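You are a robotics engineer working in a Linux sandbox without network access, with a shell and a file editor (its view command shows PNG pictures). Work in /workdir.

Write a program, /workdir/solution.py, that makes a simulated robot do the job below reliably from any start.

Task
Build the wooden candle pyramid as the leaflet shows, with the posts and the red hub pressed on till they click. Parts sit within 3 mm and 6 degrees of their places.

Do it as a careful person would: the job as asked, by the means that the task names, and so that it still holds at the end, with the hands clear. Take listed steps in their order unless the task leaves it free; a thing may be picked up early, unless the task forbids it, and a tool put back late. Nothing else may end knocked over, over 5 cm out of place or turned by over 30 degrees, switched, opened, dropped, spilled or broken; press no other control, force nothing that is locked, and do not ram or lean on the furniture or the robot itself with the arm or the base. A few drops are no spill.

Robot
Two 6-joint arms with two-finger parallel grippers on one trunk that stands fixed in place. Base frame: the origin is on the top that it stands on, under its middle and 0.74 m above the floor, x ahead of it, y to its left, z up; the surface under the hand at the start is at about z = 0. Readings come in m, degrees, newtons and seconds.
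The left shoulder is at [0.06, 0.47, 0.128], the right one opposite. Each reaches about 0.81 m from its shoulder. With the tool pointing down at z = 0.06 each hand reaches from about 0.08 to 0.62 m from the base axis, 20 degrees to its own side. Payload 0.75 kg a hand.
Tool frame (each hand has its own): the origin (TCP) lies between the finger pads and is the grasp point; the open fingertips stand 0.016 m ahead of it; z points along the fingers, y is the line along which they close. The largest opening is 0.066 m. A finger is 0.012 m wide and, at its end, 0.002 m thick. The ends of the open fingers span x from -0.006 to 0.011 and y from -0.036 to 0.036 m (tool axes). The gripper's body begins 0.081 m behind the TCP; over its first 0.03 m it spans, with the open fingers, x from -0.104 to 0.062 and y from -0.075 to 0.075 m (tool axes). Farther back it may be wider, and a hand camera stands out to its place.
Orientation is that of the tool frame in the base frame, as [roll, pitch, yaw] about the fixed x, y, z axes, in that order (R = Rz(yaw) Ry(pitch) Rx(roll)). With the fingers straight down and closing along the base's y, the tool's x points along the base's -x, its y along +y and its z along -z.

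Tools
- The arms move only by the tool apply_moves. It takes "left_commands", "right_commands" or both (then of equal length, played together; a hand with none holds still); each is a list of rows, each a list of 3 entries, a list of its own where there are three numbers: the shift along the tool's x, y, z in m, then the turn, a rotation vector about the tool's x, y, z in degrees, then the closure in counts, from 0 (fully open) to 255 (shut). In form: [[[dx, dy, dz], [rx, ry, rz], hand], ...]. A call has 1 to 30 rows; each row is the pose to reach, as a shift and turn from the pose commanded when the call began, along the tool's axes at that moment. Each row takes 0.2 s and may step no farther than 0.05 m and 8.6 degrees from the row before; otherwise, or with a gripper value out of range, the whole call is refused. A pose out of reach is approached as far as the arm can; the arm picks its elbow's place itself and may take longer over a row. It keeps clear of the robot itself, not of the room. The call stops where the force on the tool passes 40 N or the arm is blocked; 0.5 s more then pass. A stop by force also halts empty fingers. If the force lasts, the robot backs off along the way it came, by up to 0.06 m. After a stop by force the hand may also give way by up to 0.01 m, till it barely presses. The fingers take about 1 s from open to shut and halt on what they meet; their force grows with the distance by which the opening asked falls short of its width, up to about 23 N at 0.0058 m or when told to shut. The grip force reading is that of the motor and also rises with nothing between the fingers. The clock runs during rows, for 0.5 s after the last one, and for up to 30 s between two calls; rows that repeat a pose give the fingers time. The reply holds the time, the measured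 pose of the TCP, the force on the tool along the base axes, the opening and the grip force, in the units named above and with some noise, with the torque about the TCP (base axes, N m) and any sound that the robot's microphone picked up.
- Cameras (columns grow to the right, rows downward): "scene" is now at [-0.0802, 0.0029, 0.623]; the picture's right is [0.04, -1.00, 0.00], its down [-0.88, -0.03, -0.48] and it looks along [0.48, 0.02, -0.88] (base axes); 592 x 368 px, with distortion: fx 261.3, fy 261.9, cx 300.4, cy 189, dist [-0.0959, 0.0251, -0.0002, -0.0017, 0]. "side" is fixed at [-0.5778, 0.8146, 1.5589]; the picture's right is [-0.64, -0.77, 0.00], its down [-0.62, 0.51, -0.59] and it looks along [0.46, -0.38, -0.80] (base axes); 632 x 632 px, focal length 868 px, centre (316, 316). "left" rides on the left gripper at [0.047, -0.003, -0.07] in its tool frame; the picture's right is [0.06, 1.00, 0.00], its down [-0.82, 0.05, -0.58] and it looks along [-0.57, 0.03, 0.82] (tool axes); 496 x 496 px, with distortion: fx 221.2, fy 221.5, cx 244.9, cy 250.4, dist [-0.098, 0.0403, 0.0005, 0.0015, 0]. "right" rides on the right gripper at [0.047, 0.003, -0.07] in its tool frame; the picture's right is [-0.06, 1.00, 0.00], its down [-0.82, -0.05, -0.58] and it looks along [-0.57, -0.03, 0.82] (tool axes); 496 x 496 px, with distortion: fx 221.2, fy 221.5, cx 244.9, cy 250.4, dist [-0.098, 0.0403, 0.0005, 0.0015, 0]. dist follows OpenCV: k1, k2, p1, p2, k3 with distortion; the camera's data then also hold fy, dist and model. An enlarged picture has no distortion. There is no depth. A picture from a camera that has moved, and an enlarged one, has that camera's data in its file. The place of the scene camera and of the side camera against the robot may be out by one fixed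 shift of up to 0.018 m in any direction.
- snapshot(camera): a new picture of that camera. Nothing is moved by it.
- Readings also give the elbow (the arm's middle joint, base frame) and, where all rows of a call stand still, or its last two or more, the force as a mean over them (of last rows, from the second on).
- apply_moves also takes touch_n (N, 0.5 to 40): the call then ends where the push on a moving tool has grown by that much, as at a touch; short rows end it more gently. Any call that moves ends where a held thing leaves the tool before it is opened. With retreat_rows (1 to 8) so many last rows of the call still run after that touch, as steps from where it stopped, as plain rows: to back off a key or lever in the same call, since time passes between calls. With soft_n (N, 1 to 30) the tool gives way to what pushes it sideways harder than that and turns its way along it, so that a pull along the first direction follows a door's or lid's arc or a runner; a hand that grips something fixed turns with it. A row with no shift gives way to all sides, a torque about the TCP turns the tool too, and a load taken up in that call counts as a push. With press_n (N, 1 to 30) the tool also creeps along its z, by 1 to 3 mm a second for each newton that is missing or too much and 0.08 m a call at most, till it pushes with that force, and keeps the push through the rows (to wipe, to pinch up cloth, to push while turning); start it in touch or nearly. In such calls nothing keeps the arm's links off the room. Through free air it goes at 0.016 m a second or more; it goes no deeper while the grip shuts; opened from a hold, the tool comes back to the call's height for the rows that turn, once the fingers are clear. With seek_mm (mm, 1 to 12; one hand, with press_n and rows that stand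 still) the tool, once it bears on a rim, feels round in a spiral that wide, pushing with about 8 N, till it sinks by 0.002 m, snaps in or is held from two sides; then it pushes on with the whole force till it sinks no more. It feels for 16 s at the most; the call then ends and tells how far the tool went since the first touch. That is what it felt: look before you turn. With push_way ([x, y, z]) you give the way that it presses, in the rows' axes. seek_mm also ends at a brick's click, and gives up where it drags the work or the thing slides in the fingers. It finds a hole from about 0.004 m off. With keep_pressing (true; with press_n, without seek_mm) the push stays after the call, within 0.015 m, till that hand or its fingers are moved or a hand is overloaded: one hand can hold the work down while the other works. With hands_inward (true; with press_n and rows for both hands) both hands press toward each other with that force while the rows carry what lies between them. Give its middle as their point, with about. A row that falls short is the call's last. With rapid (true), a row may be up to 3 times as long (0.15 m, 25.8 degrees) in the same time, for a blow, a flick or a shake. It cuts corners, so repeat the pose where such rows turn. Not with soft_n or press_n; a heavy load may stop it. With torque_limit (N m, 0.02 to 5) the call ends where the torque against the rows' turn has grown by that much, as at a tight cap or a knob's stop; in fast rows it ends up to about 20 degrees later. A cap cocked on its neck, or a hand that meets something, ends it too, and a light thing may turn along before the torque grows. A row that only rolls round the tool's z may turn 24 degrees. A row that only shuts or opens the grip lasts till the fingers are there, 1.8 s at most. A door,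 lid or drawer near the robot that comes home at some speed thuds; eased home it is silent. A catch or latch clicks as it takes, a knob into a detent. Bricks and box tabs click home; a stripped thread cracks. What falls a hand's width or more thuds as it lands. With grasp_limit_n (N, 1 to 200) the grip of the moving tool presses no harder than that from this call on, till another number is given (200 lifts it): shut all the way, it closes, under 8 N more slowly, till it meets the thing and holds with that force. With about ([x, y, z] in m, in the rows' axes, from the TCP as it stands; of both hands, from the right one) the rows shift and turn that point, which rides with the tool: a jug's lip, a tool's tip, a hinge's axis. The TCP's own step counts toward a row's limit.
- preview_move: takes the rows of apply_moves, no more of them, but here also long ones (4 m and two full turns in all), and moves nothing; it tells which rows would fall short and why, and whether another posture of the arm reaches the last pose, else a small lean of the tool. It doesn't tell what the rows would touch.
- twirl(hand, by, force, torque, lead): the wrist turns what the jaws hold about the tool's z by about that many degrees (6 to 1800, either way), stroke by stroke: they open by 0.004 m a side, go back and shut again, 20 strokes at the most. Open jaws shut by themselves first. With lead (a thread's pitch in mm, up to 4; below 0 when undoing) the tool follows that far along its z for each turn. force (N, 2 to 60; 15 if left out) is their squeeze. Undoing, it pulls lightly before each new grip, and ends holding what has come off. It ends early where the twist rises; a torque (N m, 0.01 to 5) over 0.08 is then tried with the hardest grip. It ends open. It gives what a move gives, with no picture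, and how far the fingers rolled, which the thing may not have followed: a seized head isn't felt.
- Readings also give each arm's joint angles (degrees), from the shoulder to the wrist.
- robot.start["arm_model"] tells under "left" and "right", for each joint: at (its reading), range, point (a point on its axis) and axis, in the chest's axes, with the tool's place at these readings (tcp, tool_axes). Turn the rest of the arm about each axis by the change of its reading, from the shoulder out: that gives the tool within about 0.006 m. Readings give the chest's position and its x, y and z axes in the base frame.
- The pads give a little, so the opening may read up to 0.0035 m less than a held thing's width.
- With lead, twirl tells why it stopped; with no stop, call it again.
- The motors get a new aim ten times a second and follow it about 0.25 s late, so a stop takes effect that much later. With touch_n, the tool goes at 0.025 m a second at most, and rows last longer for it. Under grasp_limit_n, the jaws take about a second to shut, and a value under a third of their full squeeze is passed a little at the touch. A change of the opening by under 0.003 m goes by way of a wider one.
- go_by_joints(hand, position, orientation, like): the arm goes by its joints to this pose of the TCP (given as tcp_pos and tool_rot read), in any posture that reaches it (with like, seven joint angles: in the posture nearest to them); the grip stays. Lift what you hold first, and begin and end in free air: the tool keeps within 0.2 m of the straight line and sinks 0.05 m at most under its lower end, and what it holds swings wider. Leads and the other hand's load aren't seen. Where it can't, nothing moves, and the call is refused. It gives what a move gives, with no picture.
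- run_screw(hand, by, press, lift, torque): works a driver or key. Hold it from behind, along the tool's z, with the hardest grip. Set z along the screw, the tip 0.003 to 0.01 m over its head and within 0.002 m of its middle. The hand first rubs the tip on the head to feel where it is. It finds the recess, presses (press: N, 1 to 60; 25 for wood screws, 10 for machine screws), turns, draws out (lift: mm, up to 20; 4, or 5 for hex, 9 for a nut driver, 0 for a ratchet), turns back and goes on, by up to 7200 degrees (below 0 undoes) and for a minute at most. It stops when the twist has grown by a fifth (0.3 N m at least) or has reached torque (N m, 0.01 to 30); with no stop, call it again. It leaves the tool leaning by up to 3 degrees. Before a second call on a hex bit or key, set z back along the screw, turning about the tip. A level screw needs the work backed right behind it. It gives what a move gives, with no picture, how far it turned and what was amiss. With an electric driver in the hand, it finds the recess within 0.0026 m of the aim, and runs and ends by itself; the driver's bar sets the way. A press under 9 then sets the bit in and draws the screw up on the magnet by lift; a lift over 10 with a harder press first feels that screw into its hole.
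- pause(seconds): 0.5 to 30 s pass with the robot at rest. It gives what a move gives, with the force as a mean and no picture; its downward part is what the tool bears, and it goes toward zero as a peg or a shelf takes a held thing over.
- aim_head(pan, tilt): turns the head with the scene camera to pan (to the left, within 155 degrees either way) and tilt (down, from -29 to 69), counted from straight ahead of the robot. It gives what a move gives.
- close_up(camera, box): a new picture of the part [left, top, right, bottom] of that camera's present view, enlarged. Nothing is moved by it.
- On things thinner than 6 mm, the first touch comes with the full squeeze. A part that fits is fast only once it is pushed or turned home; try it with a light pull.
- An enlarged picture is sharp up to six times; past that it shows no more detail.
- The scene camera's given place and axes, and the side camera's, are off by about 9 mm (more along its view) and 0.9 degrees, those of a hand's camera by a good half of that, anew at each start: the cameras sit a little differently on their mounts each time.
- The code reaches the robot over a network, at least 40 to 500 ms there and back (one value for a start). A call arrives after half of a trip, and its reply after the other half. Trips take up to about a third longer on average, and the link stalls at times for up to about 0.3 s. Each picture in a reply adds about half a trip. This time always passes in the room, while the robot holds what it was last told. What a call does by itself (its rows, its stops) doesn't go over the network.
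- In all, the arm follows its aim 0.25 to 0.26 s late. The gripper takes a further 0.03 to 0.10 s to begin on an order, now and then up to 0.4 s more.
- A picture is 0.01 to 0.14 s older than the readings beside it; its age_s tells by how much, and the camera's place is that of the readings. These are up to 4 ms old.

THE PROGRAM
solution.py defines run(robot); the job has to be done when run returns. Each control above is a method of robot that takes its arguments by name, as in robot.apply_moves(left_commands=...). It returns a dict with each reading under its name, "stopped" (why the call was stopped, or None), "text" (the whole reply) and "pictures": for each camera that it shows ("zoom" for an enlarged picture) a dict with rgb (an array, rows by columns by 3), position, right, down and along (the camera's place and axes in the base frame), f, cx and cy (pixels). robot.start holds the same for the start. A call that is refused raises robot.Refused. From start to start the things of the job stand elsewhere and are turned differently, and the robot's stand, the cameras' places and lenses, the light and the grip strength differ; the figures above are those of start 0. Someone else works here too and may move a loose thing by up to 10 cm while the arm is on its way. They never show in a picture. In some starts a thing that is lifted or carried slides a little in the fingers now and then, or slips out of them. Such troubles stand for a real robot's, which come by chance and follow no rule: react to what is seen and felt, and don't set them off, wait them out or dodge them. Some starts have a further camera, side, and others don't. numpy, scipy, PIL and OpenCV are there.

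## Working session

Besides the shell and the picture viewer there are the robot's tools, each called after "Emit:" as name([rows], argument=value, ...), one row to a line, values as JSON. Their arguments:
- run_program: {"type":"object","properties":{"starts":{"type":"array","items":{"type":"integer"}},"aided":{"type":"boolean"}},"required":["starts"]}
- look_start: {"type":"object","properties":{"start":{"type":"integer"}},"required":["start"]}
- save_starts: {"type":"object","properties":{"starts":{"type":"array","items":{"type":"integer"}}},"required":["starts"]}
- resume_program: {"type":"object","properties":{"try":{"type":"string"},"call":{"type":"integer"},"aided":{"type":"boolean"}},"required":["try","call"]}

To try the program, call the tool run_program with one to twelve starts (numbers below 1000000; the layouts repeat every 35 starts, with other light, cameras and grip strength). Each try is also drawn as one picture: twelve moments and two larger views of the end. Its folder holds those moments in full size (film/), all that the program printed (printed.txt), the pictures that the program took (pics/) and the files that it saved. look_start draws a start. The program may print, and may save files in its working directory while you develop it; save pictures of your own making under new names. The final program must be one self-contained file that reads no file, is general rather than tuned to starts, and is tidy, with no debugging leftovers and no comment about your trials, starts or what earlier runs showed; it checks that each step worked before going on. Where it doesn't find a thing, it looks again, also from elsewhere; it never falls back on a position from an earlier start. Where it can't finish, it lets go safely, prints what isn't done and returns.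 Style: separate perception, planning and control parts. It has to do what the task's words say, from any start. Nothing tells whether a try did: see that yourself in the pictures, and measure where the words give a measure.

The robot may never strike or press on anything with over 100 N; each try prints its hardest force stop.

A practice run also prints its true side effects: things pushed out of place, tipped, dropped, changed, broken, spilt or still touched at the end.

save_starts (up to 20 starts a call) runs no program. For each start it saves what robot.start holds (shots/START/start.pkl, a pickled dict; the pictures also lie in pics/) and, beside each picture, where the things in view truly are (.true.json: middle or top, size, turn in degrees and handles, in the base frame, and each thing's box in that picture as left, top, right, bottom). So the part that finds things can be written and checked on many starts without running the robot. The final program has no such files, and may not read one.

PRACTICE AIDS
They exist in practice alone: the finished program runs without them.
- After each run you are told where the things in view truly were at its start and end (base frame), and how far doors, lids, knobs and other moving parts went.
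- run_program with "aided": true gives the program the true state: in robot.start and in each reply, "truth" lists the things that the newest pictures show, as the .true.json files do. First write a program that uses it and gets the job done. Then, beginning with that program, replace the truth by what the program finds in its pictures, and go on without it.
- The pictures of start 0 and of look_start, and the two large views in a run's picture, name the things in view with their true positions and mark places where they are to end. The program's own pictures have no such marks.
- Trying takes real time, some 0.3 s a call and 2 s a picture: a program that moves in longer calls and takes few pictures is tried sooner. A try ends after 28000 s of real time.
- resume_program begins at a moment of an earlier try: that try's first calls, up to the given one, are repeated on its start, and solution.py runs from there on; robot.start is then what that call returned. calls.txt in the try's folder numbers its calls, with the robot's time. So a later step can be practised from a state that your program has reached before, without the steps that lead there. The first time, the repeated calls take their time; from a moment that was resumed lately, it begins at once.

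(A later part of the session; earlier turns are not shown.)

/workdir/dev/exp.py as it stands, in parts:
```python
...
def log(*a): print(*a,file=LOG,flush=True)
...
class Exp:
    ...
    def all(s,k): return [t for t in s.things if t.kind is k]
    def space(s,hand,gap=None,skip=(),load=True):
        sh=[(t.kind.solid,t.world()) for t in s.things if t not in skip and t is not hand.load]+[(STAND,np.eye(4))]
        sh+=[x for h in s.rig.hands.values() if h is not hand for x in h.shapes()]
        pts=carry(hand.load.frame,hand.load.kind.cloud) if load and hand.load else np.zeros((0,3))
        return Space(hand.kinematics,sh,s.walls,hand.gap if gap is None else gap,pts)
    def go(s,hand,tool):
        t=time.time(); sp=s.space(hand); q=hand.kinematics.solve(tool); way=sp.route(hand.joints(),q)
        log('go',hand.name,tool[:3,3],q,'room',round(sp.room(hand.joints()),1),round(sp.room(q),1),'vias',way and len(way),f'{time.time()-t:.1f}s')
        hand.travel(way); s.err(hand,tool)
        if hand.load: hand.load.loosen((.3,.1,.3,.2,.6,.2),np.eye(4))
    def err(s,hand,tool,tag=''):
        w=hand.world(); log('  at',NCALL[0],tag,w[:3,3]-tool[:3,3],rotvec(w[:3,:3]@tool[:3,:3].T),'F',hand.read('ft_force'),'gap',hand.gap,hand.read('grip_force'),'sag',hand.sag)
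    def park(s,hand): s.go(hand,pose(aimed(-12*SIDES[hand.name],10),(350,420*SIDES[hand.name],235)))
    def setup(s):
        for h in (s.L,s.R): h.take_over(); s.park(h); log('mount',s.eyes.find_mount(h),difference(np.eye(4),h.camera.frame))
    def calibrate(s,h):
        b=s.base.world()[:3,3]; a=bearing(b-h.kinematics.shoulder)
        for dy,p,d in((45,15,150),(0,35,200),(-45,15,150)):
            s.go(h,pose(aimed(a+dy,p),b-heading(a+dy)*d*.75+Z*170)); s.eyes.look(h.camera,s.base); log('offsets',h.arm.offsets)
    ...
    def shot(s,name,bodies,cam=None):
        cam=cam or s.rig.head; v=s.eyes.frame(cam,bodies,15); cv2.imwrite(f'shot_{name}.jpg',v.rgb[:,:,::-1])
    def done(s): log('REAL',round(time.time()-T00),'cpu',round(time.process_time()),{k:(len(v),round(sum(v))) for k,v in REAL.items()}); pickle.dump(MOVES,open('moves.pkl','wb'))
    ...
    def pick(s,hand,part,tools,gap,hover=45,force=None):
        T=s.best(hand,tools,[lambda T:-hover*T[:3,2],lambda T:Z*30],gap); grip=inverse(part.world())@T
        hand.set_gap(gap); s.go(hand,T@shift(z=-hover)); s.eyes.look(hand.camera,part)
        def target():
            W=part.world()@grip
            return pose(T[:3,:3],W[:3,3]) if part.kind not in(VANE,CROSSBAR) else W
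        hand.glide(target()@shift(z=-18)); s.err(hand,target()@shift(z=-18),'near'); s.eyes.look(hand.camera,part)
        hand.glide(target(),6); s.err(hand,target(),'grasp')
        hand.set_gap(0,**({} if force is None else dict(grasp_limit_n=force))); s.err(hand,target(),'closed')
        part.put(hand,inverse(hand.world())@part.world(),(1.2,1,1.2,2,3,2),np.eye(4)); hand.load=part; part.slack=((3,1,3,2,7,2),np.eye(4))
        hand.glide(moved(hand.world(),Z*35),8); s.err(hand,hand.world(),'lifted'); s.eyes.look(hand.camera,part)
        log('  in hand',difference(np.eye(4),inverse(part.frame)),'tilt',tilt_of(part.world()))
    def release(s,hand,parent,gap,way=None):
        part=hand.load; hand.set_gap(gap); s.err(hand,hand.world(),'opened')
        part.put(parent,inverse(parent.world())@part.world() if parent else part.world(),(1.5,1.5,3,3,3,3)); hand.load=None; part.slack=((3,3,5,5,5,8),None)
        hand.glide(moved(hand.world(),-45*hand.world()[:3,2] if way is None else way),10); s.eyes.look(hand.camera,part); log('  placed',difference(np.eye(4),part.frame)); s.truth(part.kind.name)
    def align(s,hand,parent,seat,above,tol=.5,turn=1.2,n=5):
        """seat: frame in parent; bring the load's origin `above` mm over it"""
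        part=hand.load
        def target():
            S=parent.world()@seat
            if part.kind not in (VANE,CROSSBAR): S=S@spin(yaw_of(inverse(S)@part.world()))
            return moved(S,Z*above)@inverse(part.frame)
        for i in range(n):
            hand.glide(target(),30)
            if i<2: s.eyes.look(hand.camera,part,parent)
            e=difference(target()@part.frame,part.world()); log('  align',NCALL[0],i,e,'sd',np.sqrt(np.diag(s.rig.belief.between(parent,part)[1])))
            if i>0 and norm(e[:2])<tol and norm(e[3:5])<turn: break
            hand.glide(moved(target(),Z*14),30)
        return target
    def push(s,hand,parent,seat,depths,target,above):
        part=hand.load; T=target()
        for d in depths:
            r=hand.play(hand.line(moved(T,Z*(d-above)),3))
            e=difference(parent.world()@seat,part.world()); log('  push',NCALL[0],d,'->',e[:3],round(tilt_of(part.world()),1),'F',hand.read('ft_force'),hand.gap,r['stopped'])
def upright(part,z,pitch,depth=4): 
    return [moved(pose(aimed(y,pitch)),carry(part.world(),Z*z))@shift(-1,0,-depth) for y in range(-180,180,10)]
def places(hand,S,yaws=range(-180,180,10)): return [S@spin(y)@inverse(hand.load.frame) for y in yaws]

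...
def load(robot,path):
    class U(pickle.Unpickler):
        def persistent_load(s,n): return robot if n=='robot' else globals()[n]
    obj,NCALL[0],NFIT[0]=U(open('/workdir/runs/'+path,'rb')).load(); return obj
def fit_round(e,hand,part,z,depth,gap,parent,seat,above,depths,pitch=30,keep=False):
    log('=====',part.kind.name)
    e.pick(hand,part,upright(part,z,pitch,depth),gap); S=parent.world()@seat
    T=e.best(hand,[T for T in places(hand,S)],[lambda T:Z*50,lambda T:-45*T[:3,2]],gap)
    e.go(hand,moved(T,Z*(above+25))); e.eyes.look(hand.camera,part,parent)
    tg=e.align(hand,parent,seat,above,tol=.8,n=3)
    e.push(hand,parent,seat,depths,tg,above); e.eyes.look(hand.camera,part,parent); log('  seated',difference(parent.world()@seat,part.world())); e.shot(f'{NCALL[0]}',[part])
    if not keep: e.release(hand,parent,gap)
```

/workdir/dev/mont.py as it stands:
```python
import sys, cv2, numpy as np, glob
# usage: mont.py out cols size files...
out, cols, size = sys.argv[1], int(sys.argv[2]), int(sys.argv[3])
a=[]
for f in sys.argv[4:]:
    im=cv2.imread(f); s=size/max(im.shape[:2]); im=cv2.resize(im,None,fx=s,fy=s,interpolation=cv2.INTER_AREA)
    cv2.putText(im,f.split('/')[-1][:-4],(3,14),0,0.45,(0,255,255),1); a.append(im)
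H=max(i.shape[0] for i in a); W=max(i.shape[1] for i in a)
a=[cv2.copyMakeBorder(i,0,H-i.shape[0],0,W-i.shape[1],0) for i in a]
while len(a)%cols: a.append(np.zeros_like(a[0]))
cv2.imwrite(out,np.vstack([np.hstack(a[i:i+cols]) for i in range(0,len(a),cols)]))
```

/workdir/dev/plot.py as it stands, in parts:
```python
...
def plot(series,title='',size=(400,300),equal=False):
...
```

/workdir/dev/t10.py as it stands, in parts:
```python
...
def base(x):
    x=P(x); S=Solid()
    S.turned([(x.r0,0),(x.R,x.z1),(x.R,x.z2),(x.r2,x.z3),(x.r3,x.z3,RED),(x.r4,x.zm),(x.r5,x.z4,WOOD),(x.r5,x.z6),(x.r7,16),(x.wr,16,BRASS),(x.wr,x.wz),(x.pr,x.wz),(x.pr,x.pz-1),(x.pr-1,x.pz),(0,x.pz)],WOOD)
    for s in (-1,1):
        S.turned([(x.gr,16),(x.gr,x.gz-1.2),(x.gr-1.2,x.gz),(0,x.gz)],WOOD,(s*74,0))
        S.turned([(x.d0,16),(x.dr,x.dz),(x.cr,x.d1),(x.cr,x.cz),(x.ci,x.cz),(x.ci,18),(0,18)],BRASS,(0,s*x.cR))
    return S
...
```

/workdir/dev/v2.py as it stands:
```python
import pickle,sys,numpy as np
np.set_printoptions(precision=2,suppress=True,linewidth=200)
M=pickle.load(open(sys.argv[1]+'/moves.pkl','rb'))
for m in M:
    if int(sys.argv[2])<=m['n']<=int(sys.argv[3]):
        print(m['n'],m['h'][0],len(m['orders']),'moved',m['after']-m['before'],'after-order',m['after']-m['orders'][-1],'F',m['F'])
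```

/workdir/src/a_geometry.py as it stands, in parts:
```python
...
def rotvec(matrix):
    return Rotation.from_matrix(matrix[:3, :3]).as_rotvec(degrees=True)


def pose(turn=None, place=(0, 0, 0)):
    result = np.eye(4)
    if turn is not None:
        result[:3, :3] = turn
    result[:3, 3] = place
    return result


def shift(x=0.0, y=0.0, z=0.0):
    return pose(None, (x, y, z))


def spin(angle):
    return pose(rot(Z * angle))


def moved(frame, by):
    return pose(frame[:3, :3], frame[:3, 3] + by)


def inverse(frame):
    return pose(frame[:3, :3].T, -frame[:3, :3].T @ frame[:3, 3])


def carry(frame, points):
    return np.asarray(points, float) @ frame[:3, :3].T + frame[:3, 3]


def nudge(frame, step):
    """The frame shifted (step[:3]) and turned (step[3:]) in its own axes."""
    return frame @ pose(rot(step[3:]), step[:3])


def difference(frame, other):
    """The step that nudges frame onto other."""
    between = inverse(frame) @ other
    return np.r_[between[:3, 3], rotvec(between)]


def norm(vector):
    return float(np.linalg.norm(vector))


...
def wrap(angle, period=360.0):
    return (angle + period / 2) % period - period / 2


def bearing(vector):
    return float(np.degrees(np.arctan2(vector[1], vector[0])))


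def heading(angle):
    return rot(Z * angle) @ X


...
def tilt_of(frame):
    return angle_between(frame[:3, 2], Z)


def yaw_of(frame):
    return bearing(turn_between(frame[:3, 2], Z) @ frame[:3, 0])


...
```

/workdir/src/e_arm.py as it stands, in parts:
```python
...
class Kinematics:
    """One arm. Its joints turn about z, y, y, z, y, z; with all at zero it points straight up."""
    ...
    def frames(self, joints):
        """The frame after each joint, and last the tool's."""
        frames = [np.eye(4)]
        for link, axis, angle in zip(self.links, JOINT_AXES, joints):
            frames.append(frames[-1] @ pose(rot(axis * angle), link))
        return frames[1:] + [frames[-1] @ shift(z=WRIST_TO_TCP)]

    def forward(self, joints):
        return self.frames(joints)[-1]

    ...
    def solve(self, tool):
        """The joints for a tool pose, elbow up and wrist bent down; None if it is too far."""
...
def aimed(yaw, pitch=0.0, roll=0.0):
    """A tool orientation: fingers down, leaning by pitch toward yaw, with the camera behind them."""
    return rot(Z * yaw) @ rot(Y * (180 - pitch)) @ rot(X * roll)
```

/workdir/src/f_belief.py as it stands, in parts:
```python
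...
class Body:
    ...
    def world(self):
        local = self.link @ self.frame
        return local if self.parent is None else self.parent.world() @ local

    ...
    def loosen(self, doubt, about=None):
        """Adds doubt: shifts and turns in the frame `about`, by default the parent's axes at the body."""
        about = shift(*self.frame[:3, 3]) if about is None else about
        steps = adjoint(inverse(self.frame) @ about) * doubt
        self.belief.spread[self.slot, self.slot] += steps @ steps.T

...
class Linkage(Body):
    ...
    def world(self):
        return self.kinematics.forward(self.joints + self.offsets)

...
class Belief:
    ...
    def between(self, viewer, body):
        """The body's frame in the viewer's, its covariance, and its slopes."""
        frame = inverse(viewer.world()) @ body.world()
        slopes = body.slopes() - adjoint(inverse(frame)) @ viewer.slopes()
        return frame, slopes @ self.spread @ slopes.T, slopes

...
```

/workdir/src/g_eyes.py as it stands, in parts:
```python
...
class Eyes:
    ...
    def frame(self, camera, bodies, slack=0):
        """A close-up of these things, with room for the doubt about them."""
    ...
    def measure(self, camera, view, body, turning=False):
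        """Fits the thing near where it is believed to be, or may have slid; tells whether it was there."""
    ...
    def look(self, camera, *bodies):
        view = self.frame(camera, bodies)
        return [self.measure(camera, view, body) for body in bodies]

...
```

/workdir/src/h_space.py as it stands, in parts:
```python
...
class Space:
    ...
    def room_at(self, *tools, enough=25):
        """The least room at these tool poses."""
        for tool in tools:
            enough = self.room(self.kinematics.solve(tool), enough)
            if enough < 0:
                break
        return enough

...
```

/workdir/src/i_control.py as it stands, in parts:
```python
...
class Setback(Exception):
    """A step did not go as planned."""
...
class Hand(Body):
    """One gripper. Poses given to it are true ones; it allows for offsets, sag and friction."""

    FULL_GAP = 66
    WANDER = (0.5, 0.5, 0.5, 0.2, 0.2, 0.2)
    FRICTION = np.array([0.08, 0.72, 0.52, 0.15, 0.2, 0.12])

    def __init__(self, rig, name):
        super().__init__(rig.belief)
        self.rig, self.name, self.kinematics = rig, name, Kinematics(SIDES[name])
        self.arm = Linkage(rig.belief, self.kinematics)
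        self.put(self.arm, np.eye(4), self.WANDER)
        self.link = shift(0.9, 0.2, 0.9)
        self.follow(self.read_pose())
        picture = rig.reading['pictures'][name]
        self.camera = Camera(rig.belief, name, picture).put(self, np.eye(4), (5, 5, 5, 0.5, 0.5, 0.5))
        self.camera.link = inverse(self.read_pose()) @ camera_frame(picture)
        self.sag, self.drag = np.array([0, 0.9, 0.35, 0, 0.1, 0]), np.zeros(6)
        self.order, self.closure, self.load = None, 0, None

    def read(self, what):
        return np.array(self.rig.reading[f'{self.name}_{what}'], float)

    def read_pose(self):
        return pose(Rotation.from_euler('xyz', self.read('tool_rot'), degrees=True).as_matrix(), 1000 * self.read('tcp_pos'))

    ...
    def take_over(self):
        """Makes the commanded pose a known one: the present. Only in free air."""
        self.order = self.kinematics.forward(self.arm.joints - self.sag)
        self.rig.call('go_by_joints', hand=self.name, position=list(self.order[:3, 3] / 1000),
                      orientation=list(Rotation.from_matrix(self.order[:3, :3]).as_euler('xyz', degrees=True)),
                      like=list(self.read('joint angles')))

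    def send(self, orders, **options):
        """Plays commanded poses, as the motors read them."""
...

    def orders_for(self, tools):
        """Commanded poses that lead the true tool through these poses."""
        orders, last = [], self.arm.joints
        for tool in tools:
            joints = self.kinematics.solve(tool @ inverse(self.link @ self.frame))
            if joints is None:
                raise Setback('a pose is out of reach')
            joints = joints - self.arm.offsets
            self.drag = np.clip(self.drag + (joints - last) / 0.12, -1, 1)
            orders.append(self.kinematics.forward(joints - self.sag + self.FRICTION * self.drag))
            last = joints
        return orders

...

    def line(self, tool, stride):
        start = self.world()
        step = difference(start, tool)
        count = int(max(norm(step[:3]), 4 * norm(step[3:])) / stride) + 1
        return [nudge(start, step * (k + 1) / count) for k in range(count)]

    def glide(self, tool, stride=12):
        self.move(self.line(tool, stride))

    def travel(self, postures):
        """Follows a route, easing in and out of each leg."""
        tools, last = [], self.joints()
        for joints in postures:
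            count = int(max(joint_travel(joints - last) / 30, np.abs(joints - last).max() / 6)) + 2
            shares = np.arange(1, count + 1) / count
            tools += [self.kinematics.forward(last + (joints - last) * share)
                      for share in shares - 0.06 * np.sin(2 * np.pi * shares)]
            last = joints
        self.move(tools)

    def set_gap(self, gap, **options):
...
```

```bash
cd /workdir; cat $(ls -d runs/* | tail -1)/log.txt | cut -c1-190
```

```text
===== post
  options 34 of 36
go right [ 223.09 -122.7    98.89] [ 65.89  -1.47 119.9   -3.03  41.71   7.8 ] room 18.6 9.1 vias 2 1.5s
  at 125  [0.44 0.08 1.18] [ 0.18 -0.17  0.15] F [0.4 1.3 2.9] gap 36.0 0.1 sag [-0.06  0.86  0.45 -0.06  0.17 -0.07]
  fit 78 right post sup 0.94 n 217 sur 2.5 [ 1.37 -2.56 -0.8   0.26 -0.07  0.08] 0.4s
  at 127 near [-0.53 -2.4  -0.79] [-0.06  0.27  0.25] F [-0.1 -1.2  1.2] gap 36.0 0.0 sag [-0.15  0.71  0.71  0.15  0.14 -0.36]
  fit 79 right post sup 0.92 n 217 sur 1.1 [ 0.14  0.3  -0.23  0.09 -0.03  0.01] 0.2s
  at 129 grasp [0.38 0.61 0.9 ] [-0.06  0.06  0.22] F [-1.1 -4.8  0.6] gap 36.0 0.1 sag [-0.17  0.73  0.62  0.24  0.34 -0.52]
  at 130 closed [0.22 2.13 1.47] [0.29 0.07 0.2 ] F [-2.6 -4.9  0.7] gap 13.3 22.7 sag [-0.17  0.73  0.62  0.24  0.34 -0.52]
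  at 131 lifted [0. 0. 0.] [0. 0. 0.] F [-0.5  0.5 -5.7] gap 13.3 22.4 sag [-0.15  0.71  0.48  0.22  0.24 -0.41]
  fit 80 right post sup 0.93 n 219 sur 1.3 [-0.93 -0.09  0.36  0.51 -0.22 -0.07] 1.1s
  in hand [  -0.65    0.51   57.22 -168.21   41.71   30.2 ] tilt 0.7597899295098939
  options 2 of 36
go right [366.43  55.92 115.69] [ 65.37  52.03  30.78 -17.33  86.77  61.06] room 25 21.7 vias 1 0.3s
  at 133  [-1.47  0.71 -4.91] [-0.3  -0.13  0.02] F [ -5.5 -15.8  -2.8] gap 13.3 23.0 sag [-0.09  0.69  1.05  0.09 -0.19 -0.17]
  fit 81 right post sup 0.92 n 162 sur 0.2 [ 0.07 -0.02 -0.04 -0.03 -0.09  0.  ] 0.2s
  fit 82 right base sup 0.80 n 221 sur 0.7 [-0.09 -0.25 -0.46 -0.03  0.08 -0.02] 0.3s
  fit 83 right post sup 0.94 n 162 sur 0.5 [-0.08  0.05 -0.05  0.05  0.12 -0.  ] 0.2s
  fit 84 right base sup 0.89 n 184 sur 1.0 [-0.36 -0.11 -0.21  0.    0.01 -0.01] 0.3s
  align 136 0 [ 0.71 -0.57 -6.82  0.53 -0.41  0.  ] sd [0.51 0.26 0.48 0.26 0.34 2.02]
  fit 85 right post sup 0.94 n 161 sur 0.3 [-0.04  0.02 -0.02  0.02  0.06 -0.  ] 0.1s
  fit 86 right base sup 0.90 n 187 sur 0.7 [ 0.14  0.06 -0.26  0.02 -0.03 -0.02] 0.2s
  align 139 1 [ 1.09  0.59 -6.27  0.37 -0.3   0.  ] sd [0.45 0.24 0.43 0.24 0.31 2.02]
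  align 141 2 [ 0.75 -0.22 -7.42  0.22 -0.38  0.  ] sd [0.57 0.46 0.51 0.26 0.32 2.03]
  push 142 6 -> [ 0.29 -0.86  0.88] 0.5 F [ 8.2 17.3  0.1] 13.3 None
  push 143 2 -> [ 0.28 -0.75  0.65] 0.2 F [ 7.4 16.4  2.9] 13.3 None
  TEXT 144 ['heard: snap']
  push 144 -1 -> [ 0.1  -0.04 -0.47] 0.1 F [-0.6  0.3  2.6] 13.2 None
  push 145 -4 -> [ 0.01  0.55 -0.63] 0.6 F [ 2.7  8.2 11.8] 13.2 None
  push 146 -8 -> [-0.03  0.78 -0.64] 0.7 F [ 0.9  2.7 12.8] 13.3 None
  push 147 -12 -> [-0.21  0.94 -0.78] 1.0 F [-2.5 -3.9 14.3] 13.3 None
  push 148 -16 -> [-0.35  1.1  -0.78] 1.0 F [-10.3 -18.3  11.7] 13.3 None
  push 149 -20 -> [-0.81  1.69 -1.2 ] 1.4 F [ -8.1 -15.   16.7] 13.3 None
  push 150 -25 -> [-0.91  2.7  -3.09] 1.7 F [ -6.4 -10.9  19.7] 13.9 None
  push 151 -30 -> [-0.34  4.31 -6.07] 1.8 F [ -9.3 -16.8  19.1] 14.4 None
  push 152 0 -> [ 0.76 -1.44 -5.51] 0.2 F [ -4.9 -10.   -3.3] 14.4 None
  fit 87 right post sup 0.31 n 180 sur 0.3 [ 0.01  0.01  0.   -0.03  0.01  0.  ] 0.2s
  fit 88 right post sup 0.90 n 180 sur 1.9 [ 1.67 -1.    5.27 -0.11  0.28  0.  ] 0.6s
  fit 89 right base sup 0.89 n 151 sur 1.7 [ 0.29 -0.87 -0.31 -0.08 -0.08 -0.09] 0.2s
  seated [  0.3   -2.44  -0.02   0.05   0.05 -79.72]
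  at 155 opened [0. 0. 0.] [0. 0. 0.] F [ -5.3 -11.4  -1.9] gap 36.6 0.0 sag [0.02 1.32 0.01 0.08 0.24 0.02]
  fit 90 right post sup 0.90 n 170 sur 0.6 [-0.01  0.45 -1.37  0.43  0.33 -0.  ] 1.4s
  placed [-74.24  -2.5   15.84   0.31   0.13 -79.69]
  TRUTH turned post [364.  56.  77.] -147.0 0
  TRUTH turned post [ 508. -381.   61.] -85.0 0
CHECKPOINT post 157
REAL 462 cpu 12 {'apply_moves': (25, 87), 'close_up': (9, 16)}
```

```bash
cd /workdir; ls runs/017_start0/film; cat runs/017_start0/printed.txt | tail -5; rm -f pics/a.png; python dev/mont.py pics/a.png 4 400 runs/017_start0/fits/0{80,81,83,86,89,90}.jpg runs/017_start0/shot*
```

```text
00_0s.png
01_19s.png
02_36s.png
03_62s.png
04_88s.png
05_106s.png
06_132s.png
07_162s.png
08_204s.png
09_261s.png
10_308s.png
11_369s.png
```

View /workdir/runs/017_start0/film.png

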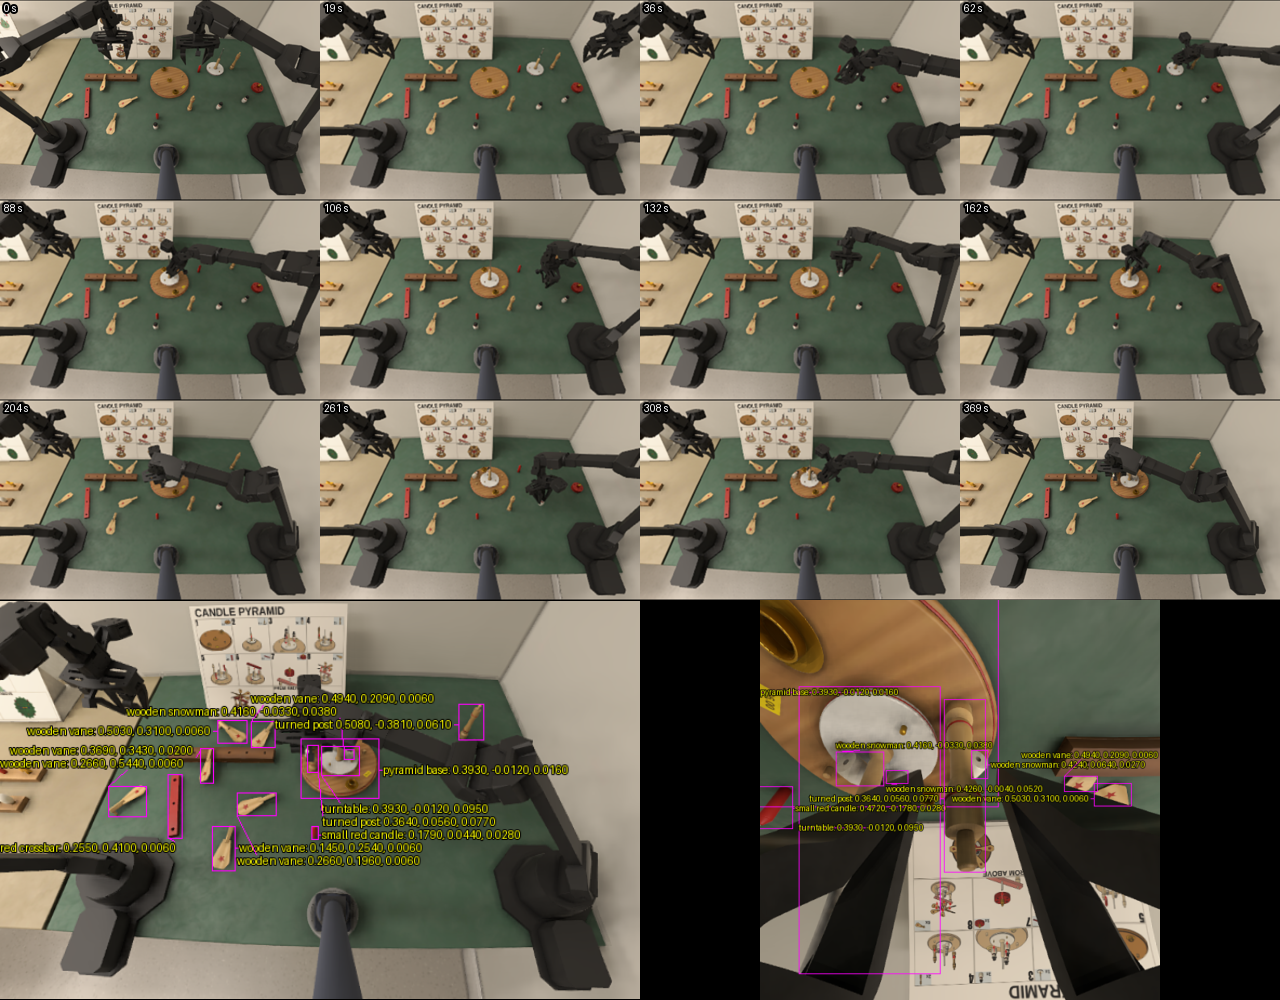

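View /workdir/pics/a.png

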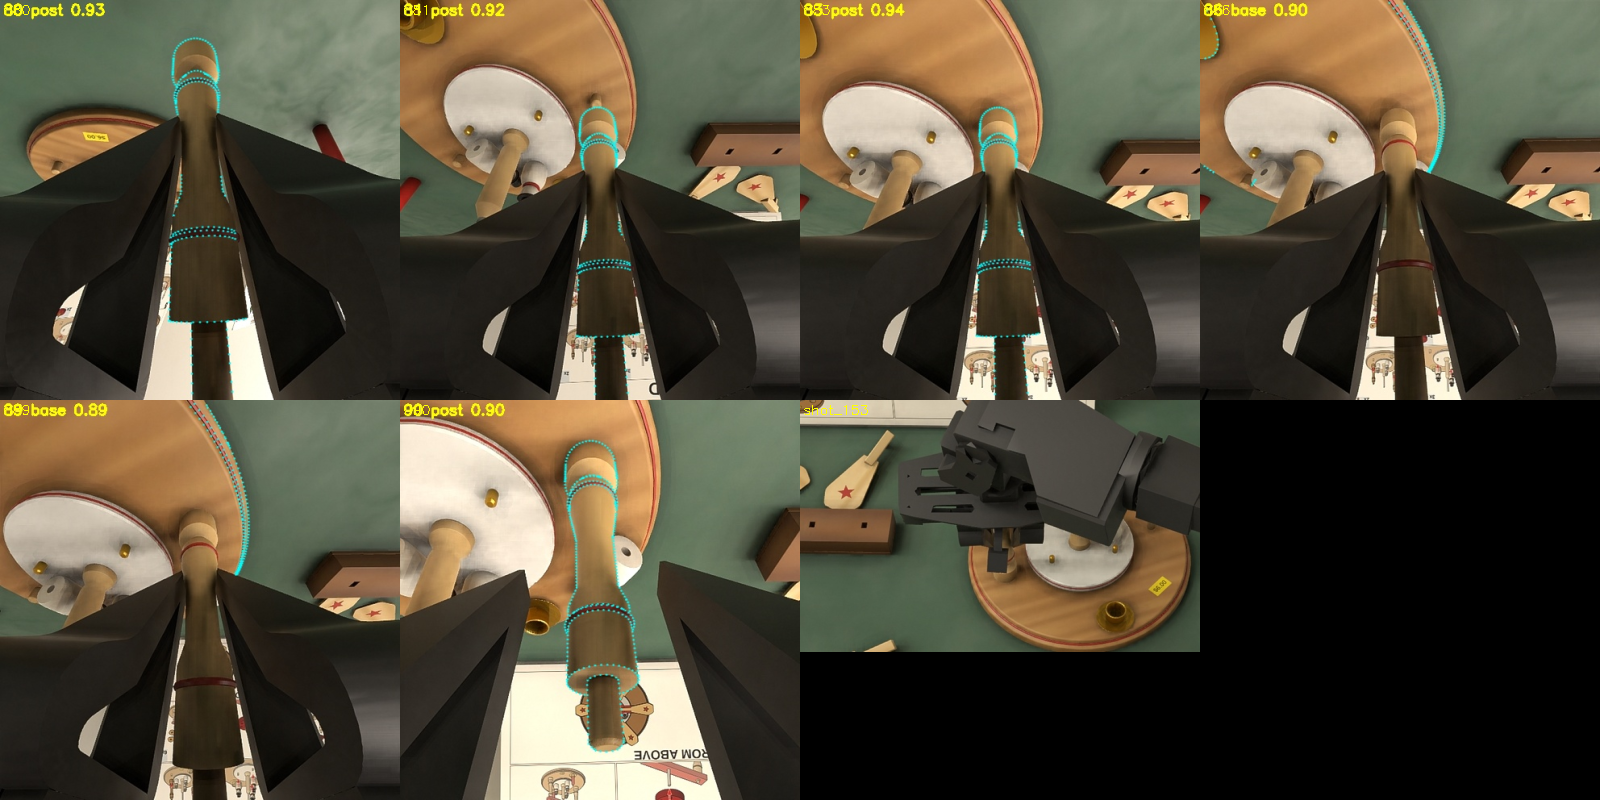

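```bash
cd /workdir; python - <<'E'
import cv2,numpy as np,glob
ims=[]
for f in ['runs/017_start0/film/09_261s.png','runs/017_start0/film/10_308s.png','runs/017_start0/film/11_369s.png',sorted(glob.glob('runs/016_start0/film/*'))[-1]]:
    im=cv2.imread(f); h,w=im.shape[:2]; print(f,im.shape); ims.append(cv2.resize(im[int(h*.25):int(h*.6),int(w*.4):int(w*.68)],None,fx=3,fy=3,interpolation=cv2.INTER_CUBIC))
cv2.imwrite('pics/a.png',np.vstack([np.hstack(ims[:2]),np.hstack(ims[2:])]))
E
ls runs/017_start0/pics | tail -30 | grep png | tr '\n' ' '; sed -n '120,136p' runs/017_start0/calls.txt; sed -n '120,124p' runs/016_start0/calls.txt
```

```text
runs/017_start0/film/09_261s.png (400, 640, 3)
runs/017_start0/film/10_308s.png (400, 640, 3)
runs/017_start0/film/11_369s.png (400, 640, 3)
runs/016_start0/film/11_310s.png (400, 640, 3)
155_zoom.png 159_zoom.png 161_zoom.png 165_zoom.png 168_zoom.png 170_zoom.png 173_zoom.png 188_zoom.png 189_zoom.png 192_zoom.png 120 300.2 s close_up
121 302.1 s apply_moves
122 304.1 s apply_moves
123 304.4 s close_up
124 308.1 s apply_moves
125 313.7 s apply_moves
126 314.0 s close_up
127 316.6 s apply_moves
128 317.0 s close_up
129 319.4 s apply_moves
130 321.6 s apply_moves
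131 323.6 s apply_moves
132 323.9 s close_up
133 332.0 s apply_moves
134 332.3 s close_up
135 334.3 s apply_moves
136 334.7 s close_up
120 305.1 s close_up
121 306.9 s apply_moves
122 308.9 s apply_moves
123 309.3 s close_up
```

View /workdir/pics/a.png

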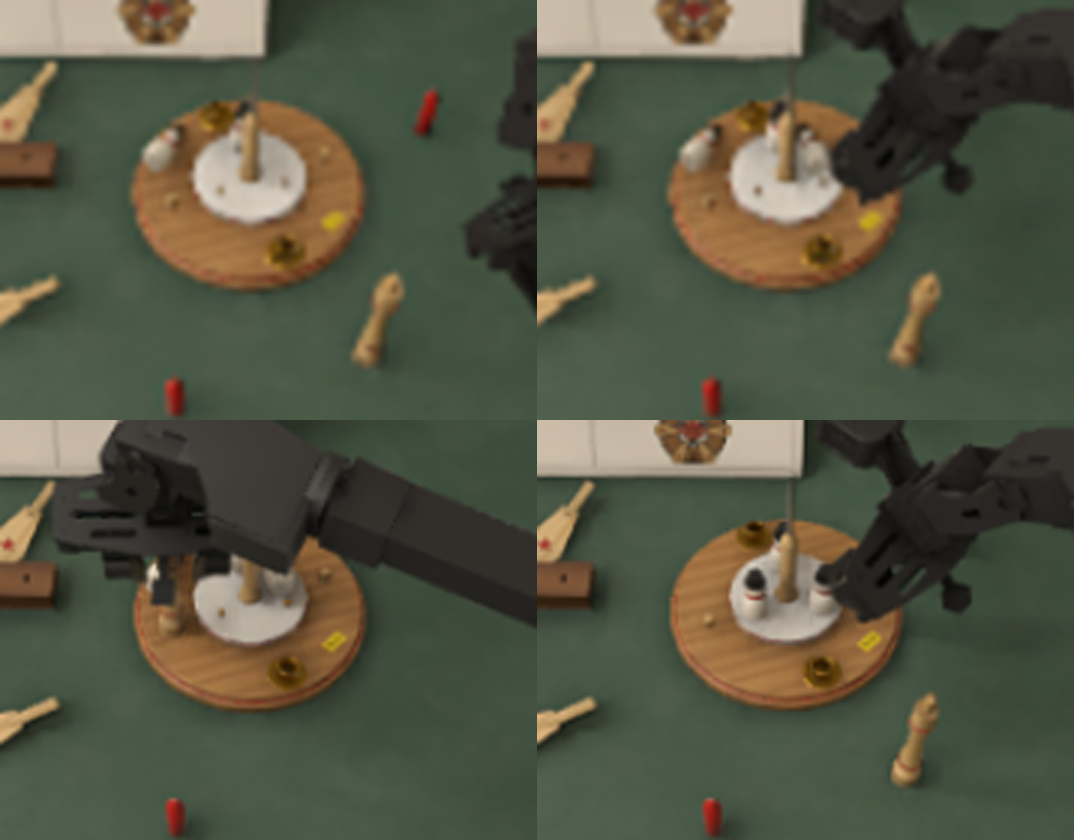

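```bash
cd /workdir
cat > dev/v4.py <<'E'
exec(open('/workdir/dev/lib.py').read()); exec(open('/workdir/dev/plot.py').read())
import inspect
M=[m for r in sys.argv[1:] for m in pickle.load(open(r+'/moves.pkl','rb'))]
rows=[]
for m in M:
    O=np.array(m['orders']); 
    if len(O)<2: continue
    k=Kinematics(SIDES[m['h']]); fr=k.frames(m['after']); 
    path=np.vstack([m['before'],O])
    d=O[-1]-O[max(0,len(O)-4)]
    mv=m['after']-m['before']
    grip=(fr[-1]@shift(z=-110))[:3,3]; u=heading(m['after'][0])
    lev=[(grip-fr[j][:3,3])@u for j in (1,2)]
    rows.append(np.r_[m['after']-O[-1],d,mv,lev,m['n']])
R=np.array(rows)
for j in range(6):
    for sgn in (1,-1):
        s=(R[:,6+j]*sgn>(.05 if j else .02))&(R[:,12+j]*sgn>(.5 if j else .15))
        x=R[s,18 if j!=2 else 19]; e=R[s,j]
        if s.sum()>3:
            A=np.c_[np.ones(s.sum()),(x-400)/100]; c=np.linalg.lstsq(A,e,rcond=None)[0]
            print('J',j+1,sgn,s.sum(),'mean',e.mean().round(2),'sd',e.std().round(2),'fit',c,'res',(e-A@c).std().round(2),'lever',x.min().round(),x.max().round())
for j in (1,2):
    s=np.abs(R[:,12+j])>.5
    o=np.argsort(R[s,17+j]); print(j,[(int(a[17+j]),'+' if a[6+j]>0 else '-',round(float(a[j]),1)) for a in R[s][o]])
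E
python dev/v4.py runs/012_start0 runs/016_start0 runs/017_start0; python dev/v2.py runs/017_start0 132 146
```

```text
J 1 1 20 mean -0.12 sd 0.15 fit [-0.13  0.03] res 0.14 lever 273.0 579.0
J 1 -1 16 mean 0.09 sd 0.12 fit [ 0.1  -0.03] res 0.11 lever 272.0 589.0
J 2 1 37 mean 0.29 sd 0.22 fit [0.16 0.16] res 0.19 lever 286.0 589.0
J 2 -1 24 mean 1.59 sd 0.42 fit [1.56 0.4 ] res 0.13 lever 272.0 579.0
J 3 1 38 mean 0.03 sd 0.24 fit [-0.09 -0.11] res 0.24 lever 169.0 337.0
J 3 -1 27 mean 0.9 sd 0.38 fit [1.11 0.2 ] res 0.37 lever 194.0 336.0
J 4 1 13 mean -0.16 sd 0.19 fit [-0.12 -0.04] res 0.19 lever 359.0 587.0
J 4 -1 17 mean 0.15 sd 0.26 fit [0.15 0.01] res 0.26 lever 273.0 589.0
J 5 1 24 mean -0.05 sd 0.32 fit [-0.03 -0.02] res 0.32 lever 287.0 589.0
J 5 -1 46 mean 0.26 sd 0.24 fit [0.25 0.02] res 0.24 lever 272.0 588.0
J 6 1 23 mean -0.22 sd 0.27 fit [-0.23  0.01] res 0.27 lever 273.0 589.0
J 6 -1 19 mean 0.09 sd 0.25 fit [ 0.14 -0.07] res 0.23 lever 272.0 587.0
1 [(272, '-', 0.7), (273, '-', 1.0), (273, '-', 1.1), (273, '-', 1.1), (285, '+', 0.1), (286, '-', 1.2), (310, '-', 1.4), (334, '+', -0.1), (336, '-', 1.5), (342, '+', 0.1), (346, '+', 0.1), (351, '+', -0.1), (353, '-', 1.2), (354, '-', 1.3), (358, '-', 1.3), (360, '+', 0.0), (361, '-', 1.5), (362, '-', 1.4), (399, '+', 0.1), (401, '+', 0.5), (410, '+', 0.3), (411, '+', 0.3), (419, '+', 0.3), (420, '-', 1.7), (420, '+', 0.4), (421, '-', 1.7), (442, '-', 1.7), (446, '-', 1.6), (469, '-', 0.2), (469, '+', 0.1), (469, '+', 0.1), (470, '+', 0.1), (470, '+', 0.1), (471, '-', 0.3), (471, '-', 0.4), (471, '-', 1.7), (471, '-', 1.9), (478, '+', 0.2), (478, '+', 0.3), (479, '+', 0.2), (480, '+', 0.2), (480, '+', 0.4), (489, '-', 2.1), (492, '-', 2.0), (510, '+', 0.4), (510, '-', 1.9), (510, '-', 1.9), (510, '+', 0.3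), (510, '+', 0.2), (510, '+', 0.3), (510, '+', 0.5), (510, '-', 2.0), (510, '+', 0.5), (510, '-', 0.1), (511, '+', 0.6), (511, '-', 0.4), (511, '-', 2.0), (511, '-', 1.7), (511, '+', 0.6), (512, '-', 1.9), (512, '-', 0.4), (513, '+', 0.7), (513, '+', 0.5), (523, '+', 0.2), (524, '+', 0.1), (525, '-', 2.0), (526, '+', -0.0), (554, '+', 0.4), (556, '-', 2.0), (556, '-', 0.0), (557, '-', 1.7), (558, '+', 0.2), (559, '+', 0.3), (574, '-', 2.3), (576, '+', 0.7), (577, '+', 0.8), (578, '-', 2.3), (579, '-', 2.2), (582, '-', 0.6), (586, '+', 0.3), (587, '-', 1.9), (588, '+', -0.0)]
2 [(168, '+', -0.1), (181, '+', 0.3), (185, '+', 0.0), (194, '-', 0.8), (195, '+', 0.3), (202, '+', -0.1), (205, '-', 0.7), (213, '+', 0.1), (238, '+', -0.3), (253, '+', 0.0), (268, '-', 1.1), (274, '-', 0.9), (274, '+', 0.5), (278, '+', 0.6), (281, '+', 0.4), (282, '-', 0.6), (283, '+', 0.7), (289, '-', 0.7), (294, '-', 0.9), (295, '-', 1.0), (295, '-', 0.9), (296, '+', -0.1), (299, '-', 0.7), (300, '-', 0.4), (300, '-', 0.6), (301, '-', -0.3), (301, '+', 0.3), (301, '-', 0.9), (301, '-', 0.6), (301, '-', 0.5), (302, '-', 0.9), (302, '-', 1.9), (303, '-', -0.0), (303, '-', -0.2), (303, '+', 0.0), (303, '-', 0.7), (303, '-', 0.2), (304, '-', 0.2), (306, '-', -0.2), (306, '-', -0.2), (306, '-', 0.0), (307, '-', 0.7), (309, '+', -0.2), (310, '-', 1.1), (310, '-', 0.8), (311, '+', -0.0), (311, '-', 1.1), (312, '-', 1.1), (312, '-', 0.7), (313, '-', 0.8), (313, '-', 0.5), (315, '-', 2.0), (315, '+', 0.1), (315, '-', 0.5), (316, '+', -0.2), (316, '-', -0.2), (316, '+', -0.1), (316, '-', 0.3), (316, '-', -0.2), (316, '+', -0.5), (316, '-', -0.2), (316, '-', 2.1), (316, '-', -0.3), (316, '+', 0.0), (316, '+', 0.1), (316, '-', -0.1), (317, '+', 0.2), (317, '-', 0.2), (318, '+', 0.3), (318, '+', -0.1), (318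, '+', -0.2), (321, '+', 0.1), (322, '+', -0.0), (325, '+', -0.0), (326, '-', 0.1), (326, '-', 0.4), (326, '-', 0.1), (328, '+', -0.1), (328, '+', -0.2), (328, '+', -0.2), (329, '-', 1.2), (329, '+', -0.1), (329, '+', 0.2), (329, '+', -0.0), (329, '+', 0.3), (330, '-', 1.0), (330, '-', 1.5), (330, '+', -0.4), (330, '-', 1.0), (332, '-', 1.1), (332, '-', 1.2), (332, '-', 1.2), (332, '-', 0.9), (333, '-', 0.5), (333, '-', 0.6), (336, '-', 0.7), (336, '+', -0.0), (336, '+', -0.0)]
133 r 26 moved [ -0.43  50.74 -86.01 -14.45  45.71  53.19] after-order [ 0.14 -0.04  1.96  0.16 -0.68 -0.13] F [-5.5, -15.8, -2.8]
135 r 2 moved [-0.05 -0.14  5.4  -0.09 -4.67  1.52] after-order [ 0.17  2.48 -0.22 -0.07  0.44 -0.18] F [8.9, 18.7, 0.6]
137 r 2 moved [-0.13 -0.18 -3.59  0.58  2.92 -0.96] after-order [0.09 2.15 0.32 0.12 0.2  0.05] F [6.7, 14.3, -0.1]
138 r 2 moved [-0.01 -0.25  4.31 -0.5  -3.29  1.18] after-order [ 0.1   2.37 -0.2   0.12  0.32  0.05] F [8.1, 16.9, 1.0]
140 r 2 moved [ 0.   -0.13 -5.09  0.28  4.04 -1.14] after-order [ 0.15  1.01 -0.24 -0.08  0.7   0.17] F [-6.5, -14.1, -3.3]
141 r 2 moved [-0.04  0.32  4.88 -0.08 -4.11  0.93] after-order [ 0.12  1.98 -0.26  0.14  0.2  -0.16] F [6.5, 14.7, 0.0]
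142 r 3 moved [-0.01 -0.07  1.8  -0.09 -1.63  0.25] after-order [ 0.13  2.54 -0.54  0.25  0.44 -0.32] F [8.2, 17.3, 0.1]
143 r 2 moved [ 0.   -0.59  1.21 -0.08 -0.96  0.17] after-order [ 0.14  1.93 -0.05  0.21  0.19 -0.38] F [7.4, 16.4, 2.9]
144 r 2 moved [-0.04 -0.09  0.41 -0.03 -0.51  0.14] after-order [ 0.1   0.99 -0.16  0.22  0.2  -0.4 ] F [-0.6, 0.3, 2.6]
145 r 3 moved [ 0.13 -0.36  0.83 -0.47 -0.73  0.33] after-order [ 0.24 -0.02  0.16 -0.21 -0.02 -0.24] F [2.7, 8.2, 11.8]
146 r 4 moved [-0.01 -0.26  0.52 -0.04 -0.45  0.15] after-order [ 0.22 -0.34  0.18 -0.5   0.2  -0.3 ] F [0.9, 2.7, 12.8]
```

```bash
cd /workdir; python - <<'E'
p='src/i_control.py'; s=open(p).read()
s=s.replace("    FRICTION = np.array([0.08, 0.72, 0.52, 0.15, 0.2, 0.12])\n","    RUN_UP = np.array([0.3, 0.8, 0.8, 0.5, 0.5, 0.5])\n")
s=s.replace("self.sag, self.drag = np.array([0, 0.9, 0.35, 0, 0.1, 0]), np.zeros(6)","self.drag, self.learnt = np.zeros(6), np.zeros((2, 6))")
s=s.replace("self.kinematics.forward(self.arm.joints - self.sag)","self.kinematics.forward(self.arm.joints - self.lag(self.arm.joints))")
old=s[s.index("    def orders_for"):s.index("    def line(")]
new='''    def lag(self, joints):
        """How far from its aim each joint rests, through sag and the friction of its last motion."""
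        lever = norm((carry(self.kinematics.forward(joints), -110 * Z) - self.kinematics.shoulder)[:2]) / 1000
        sag, friction = np.array([(0, 2.2 * lever, 0.47, 0, 0.1, 0), (0.12, 0.2 + 1.25 * lever, 0.52, 0.16, 0.16, 0.17)])
        return sag - friction * self.drag + (self.learnt * (1 + np.outer((1, -1), self.drag)) / 2).sum(0)

    def motor_joints(self, tool):
        """What the joints read when the true tool is at this pose."""
        joints = self.kinematics.solve(tool @ inverse(self.link @ self.frame))
        if joints is None:
            raise Setback('a pose is out of reach')
        return joints - self.arm.offsets

    def play(self, postures, steady=False, **options):
        """Leads the joints through these readings; if steady, they keep leaning the same way."""
        orders = [self.order]
        for last, joints in zip([self.arm.joints] + postures, postures):
            if not steady:
                self.drag = np.clip(self.drag + (joints - last) / 0.12, -1, 1)
            step = difference(orders[-1], self.kinematics.forward(joints - self.lag(joints)))
            count = int(max(norm(step[:3]) / 48, norm(step[3:]) / 8.3)) + 1
            orders += [nudge(orders[-1], step * (k + 1) / count) for k in range(count)]
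        return self.send(orders[1:], **options)

    def move(self, postures, rate=0.3):
        """Goes through these postures in free air, and learns from where it comes to rest."""
        reply = self.play(postures + postures[-1:])
        if reply['stopped']:
            raise Setback(f'the {self.name} arm was stopped: {reply["stopped"]}')
        miss = np.clip(self.arm.joints - postures[-1], -1, 1)
        self.learnt = self.learnt + rate * miss * (np.outer((1, -1), self.drag) > 0.5)

    def approach(self, tool, way, rate=0.6):
        """Comes to the pose along this way, with a run-up that takes up every joint's friction."""
        goal = self.motor_joints(tool)
        change = goal - self.motor_joints(moved(tool, -way))
        start = goal - np.where(change < -0.3 * self.RUN_UP, -1, 1) * np.maximum(np.abs(change), self.RUN_UP)
        self.move([start, start, start, goal], rate)

    def push(self, tools, **options):
        """Goes on from an approach, perhaps into contact."""
        return self.play([self.motor_joints(tool) for tool in tools], steady=True, **options)

'''
s=s.replace(old,new)
s=s.replace("self.move(self.line(tool, stride))","self.move([self.motor_joints(step) for step in self.line(tool, stride)])")
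s=s.replace("        self.move(tools)\n","        self.move([self.motor_joints(tool) for tool in tools], 0.15)\n")
open(p,'w').write(s)

p='dev/exp.py'; s=open(p).read()
s=s.replace(",'sag',hand.sag)",")")
s=s.replace("hand.glide(target()@shift(z=-18)); s.err","hand.approach(target()@shift(z=-18),14*target()[:3,2]); s.err")
s=s.replace("hand.glide(target(),6); s.err(hand,target(),'grasp')","hand.push([target()@shift(z=z) for z in(-12,-6,0,0)]); s.err(hand,target(),'grasp')")
old=s[s.index("        for i in range(n):\n            hand.glide(target(),30)"):s.index("def upright")]
new='''        for i in range(n):
            hand.approach(target(),-14*Z)
            if i<1: s.eyes.look(hand.camera,part,parent)
            w=part.world(); W=target()@part.frame; e=np.r_[w[:3,3]-W[:3,3],rotvec(w[:3,:3]@W[:3,:3].T)]; log('  align',NCALL[0],i,e,'sd',np.sqrt(np.diag(s.rig.belief.between(parent,part)[1])),hand.drag)
            if norm(e[:2])<tol and norm(e[3:5])<turn and abs(e[2])<2.5: break
        return target
    def push(s,hand,parent,seat,depths,target,above,until=None):
        part=hand.load; T=target(); last=above
        for d in depths:
            r=hand.push([moved(T,Z*(z-above)) for z in list(np.linspace(last,d,int(abs(last-d)/4)+2)[1:])+[d]]); last=d
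            w=part.world(); S=parent.world()@seat
            log('  push',NCALL[0],d,'->',w[:3,3]-S[:3,3],round(tilt_of(part.world()),1),'F',hand.read('ft_force'),hand.gap,r['stopped'])
            if 'snap' in r['text']: break
        return (w[:3,3]-S[:3,3])[2]
'''
s=s.replace(old,new).replace("tol=.8,n=3","tol=.8,n=4")
open(p,'w').write(s)
E
cat > solution.py <<'E'
exec(open('/workdir/dev/exp.py').read())
def along(part,x,z,yaws,pitches): return [part.world()@pose(aimed(y,p),(x,0,z))@shift(-2,0,-16) for y in yaws for p in pitches]
def run(robot):
    e=Exp(robot,[(LEAFLET,shift(578,172)),(RACK,shift(418,305)),(HUB,shift(372,-495))]); R,L=e.R,e.L
    try:
        e.setup(); e.calibrate(R)
        t=e.all(TURNTABLE)[0]
        fit_round(e,R,t,50,4,40,e.base,shift(z=WASHER_TOP),17,(9,-2))
        seats=sorted([shift(x,0,PLATE_TOP) for x in (-74,74)],key=lambda p:-norm((e.base.world()@p)[:3,3]-R.kinematics.shoulder))
        for m,p in zip(e.all(POST),seats): fit_round(e,R,m,52,4,36,e.base,p,17,(9,2,-1,-4,-8,-12),pitch=20)
        fit_round(e,R,e.all(CANDLE)[0],38,6,32,e.base,shift(0,-82,CUP_FLOOR),15,(7,3,0,-3),pitch=20)
        e.park(R); e.calibrate(L); bar=e.all(CROSSBAR)[0]; log('===== bar')
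        e.pick(L,bar,along(bar,0,5,(0,180),(20,)),40)
        seat=max([shift(z=PLATE_TOP+POST_SHOULDER)@spin(a) for a in (0,180)],key=lambda s:e.space(L).room_at(moved(e.base.world()@s,Z*60)@inverse(bar.frame))-.01*abs((L.kinematics.solve(e.base.world()@s@inverse(bar.frame)))[5]))
        e.go(L,moved(e.base.world()@seat,Z*75)@inverse(bar.frame)); e.eyes.look(L.camera,bar,t,e.base,*e.all(POST))
        seat=inverse(t.world())@e.base.world()@seat
        tg=e.align(L,t,seat,55,tol=.8,n=4); e.push(L,t,seat,(44,21),tg,55); e.eyes.look(L.camera,bar,t,e.base,*e.all(POST)); log(difference(e.base.world(),bar.world()))
        e.push(L,t,seat,(12,3,-2),lambda:moved(tg(),-34*Z),21); e.shot('bar',[bar]); e.release(L,e.base,40); e.park(L)
        hub=e.all(HUB)[0]; e.eyes.look(e.rig.head,hub)
        fit_round(e,R,hub,26,10,34,t,shift(z=138),19,(10,4,0,-3,-6,-9,-13,-18,-23),pitch=20); e.park(R)
        e.shot('hub',[hub]); e.shot('hubside',[hub],L.camera)
        v=e.all(VANE)[3]
        for v in (e.all(VANE)[2],e.all(VANE)[3]):
            log('===== vane'); v.slack=((5,5,4,6,8,6),None)
            e.pick(L,v,along(v,1,3.5,(180,),(20,)),22); 
            H=hub.world(); seat=min([spin(a)@shift(SLOT_RING,0,HUB_TOP) for a in range(0,360,60)],key=lambda s:abs(wrap(yaw_of(H@s)-bearing(L.kinematics.shoulder-H[:3,3])))+1000*any(norm((H@s)[:3,3]-o.world()[:3,3])<8 for o in e.all(VANE)))
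            e.go(L,moved(H@seat,Z*40)@inverse(v.frame)); view=e.eyes.frame(L.camera,[hub,v]); e.eyes.measure(L.camera,view,v); hub.loosen((.1,.1,.1,.1,.1,20)); e.eyes.measure(L.camera,view,hub,True)
            tg=e.align(L,hub,seat,16,tol=.45,n=6); z=e.push(L,hub,seat,(8,),tg,16)
            if z>10:
                r=L.send([L.order]*2,press_n=8,seek_mm=3,push_way=list(-Z@L.order[:3,:3])); L.order=L.read_pose(); log('seek',difference(hub.world()@seat,v.world()))
            else: e.push(L,hub,seat,(2,-2),lambda:moved(tg(),-8*Z),8)
            e.eyes.look(L.camera,v,hub); log('  seated',difference(hub.world()@seat,v.world())); e.shot(f'v{NCALL[0]}',[hub,v]); e.release(L,hub,17)
    finally: e.done()
E
```

```text
(no output)
```

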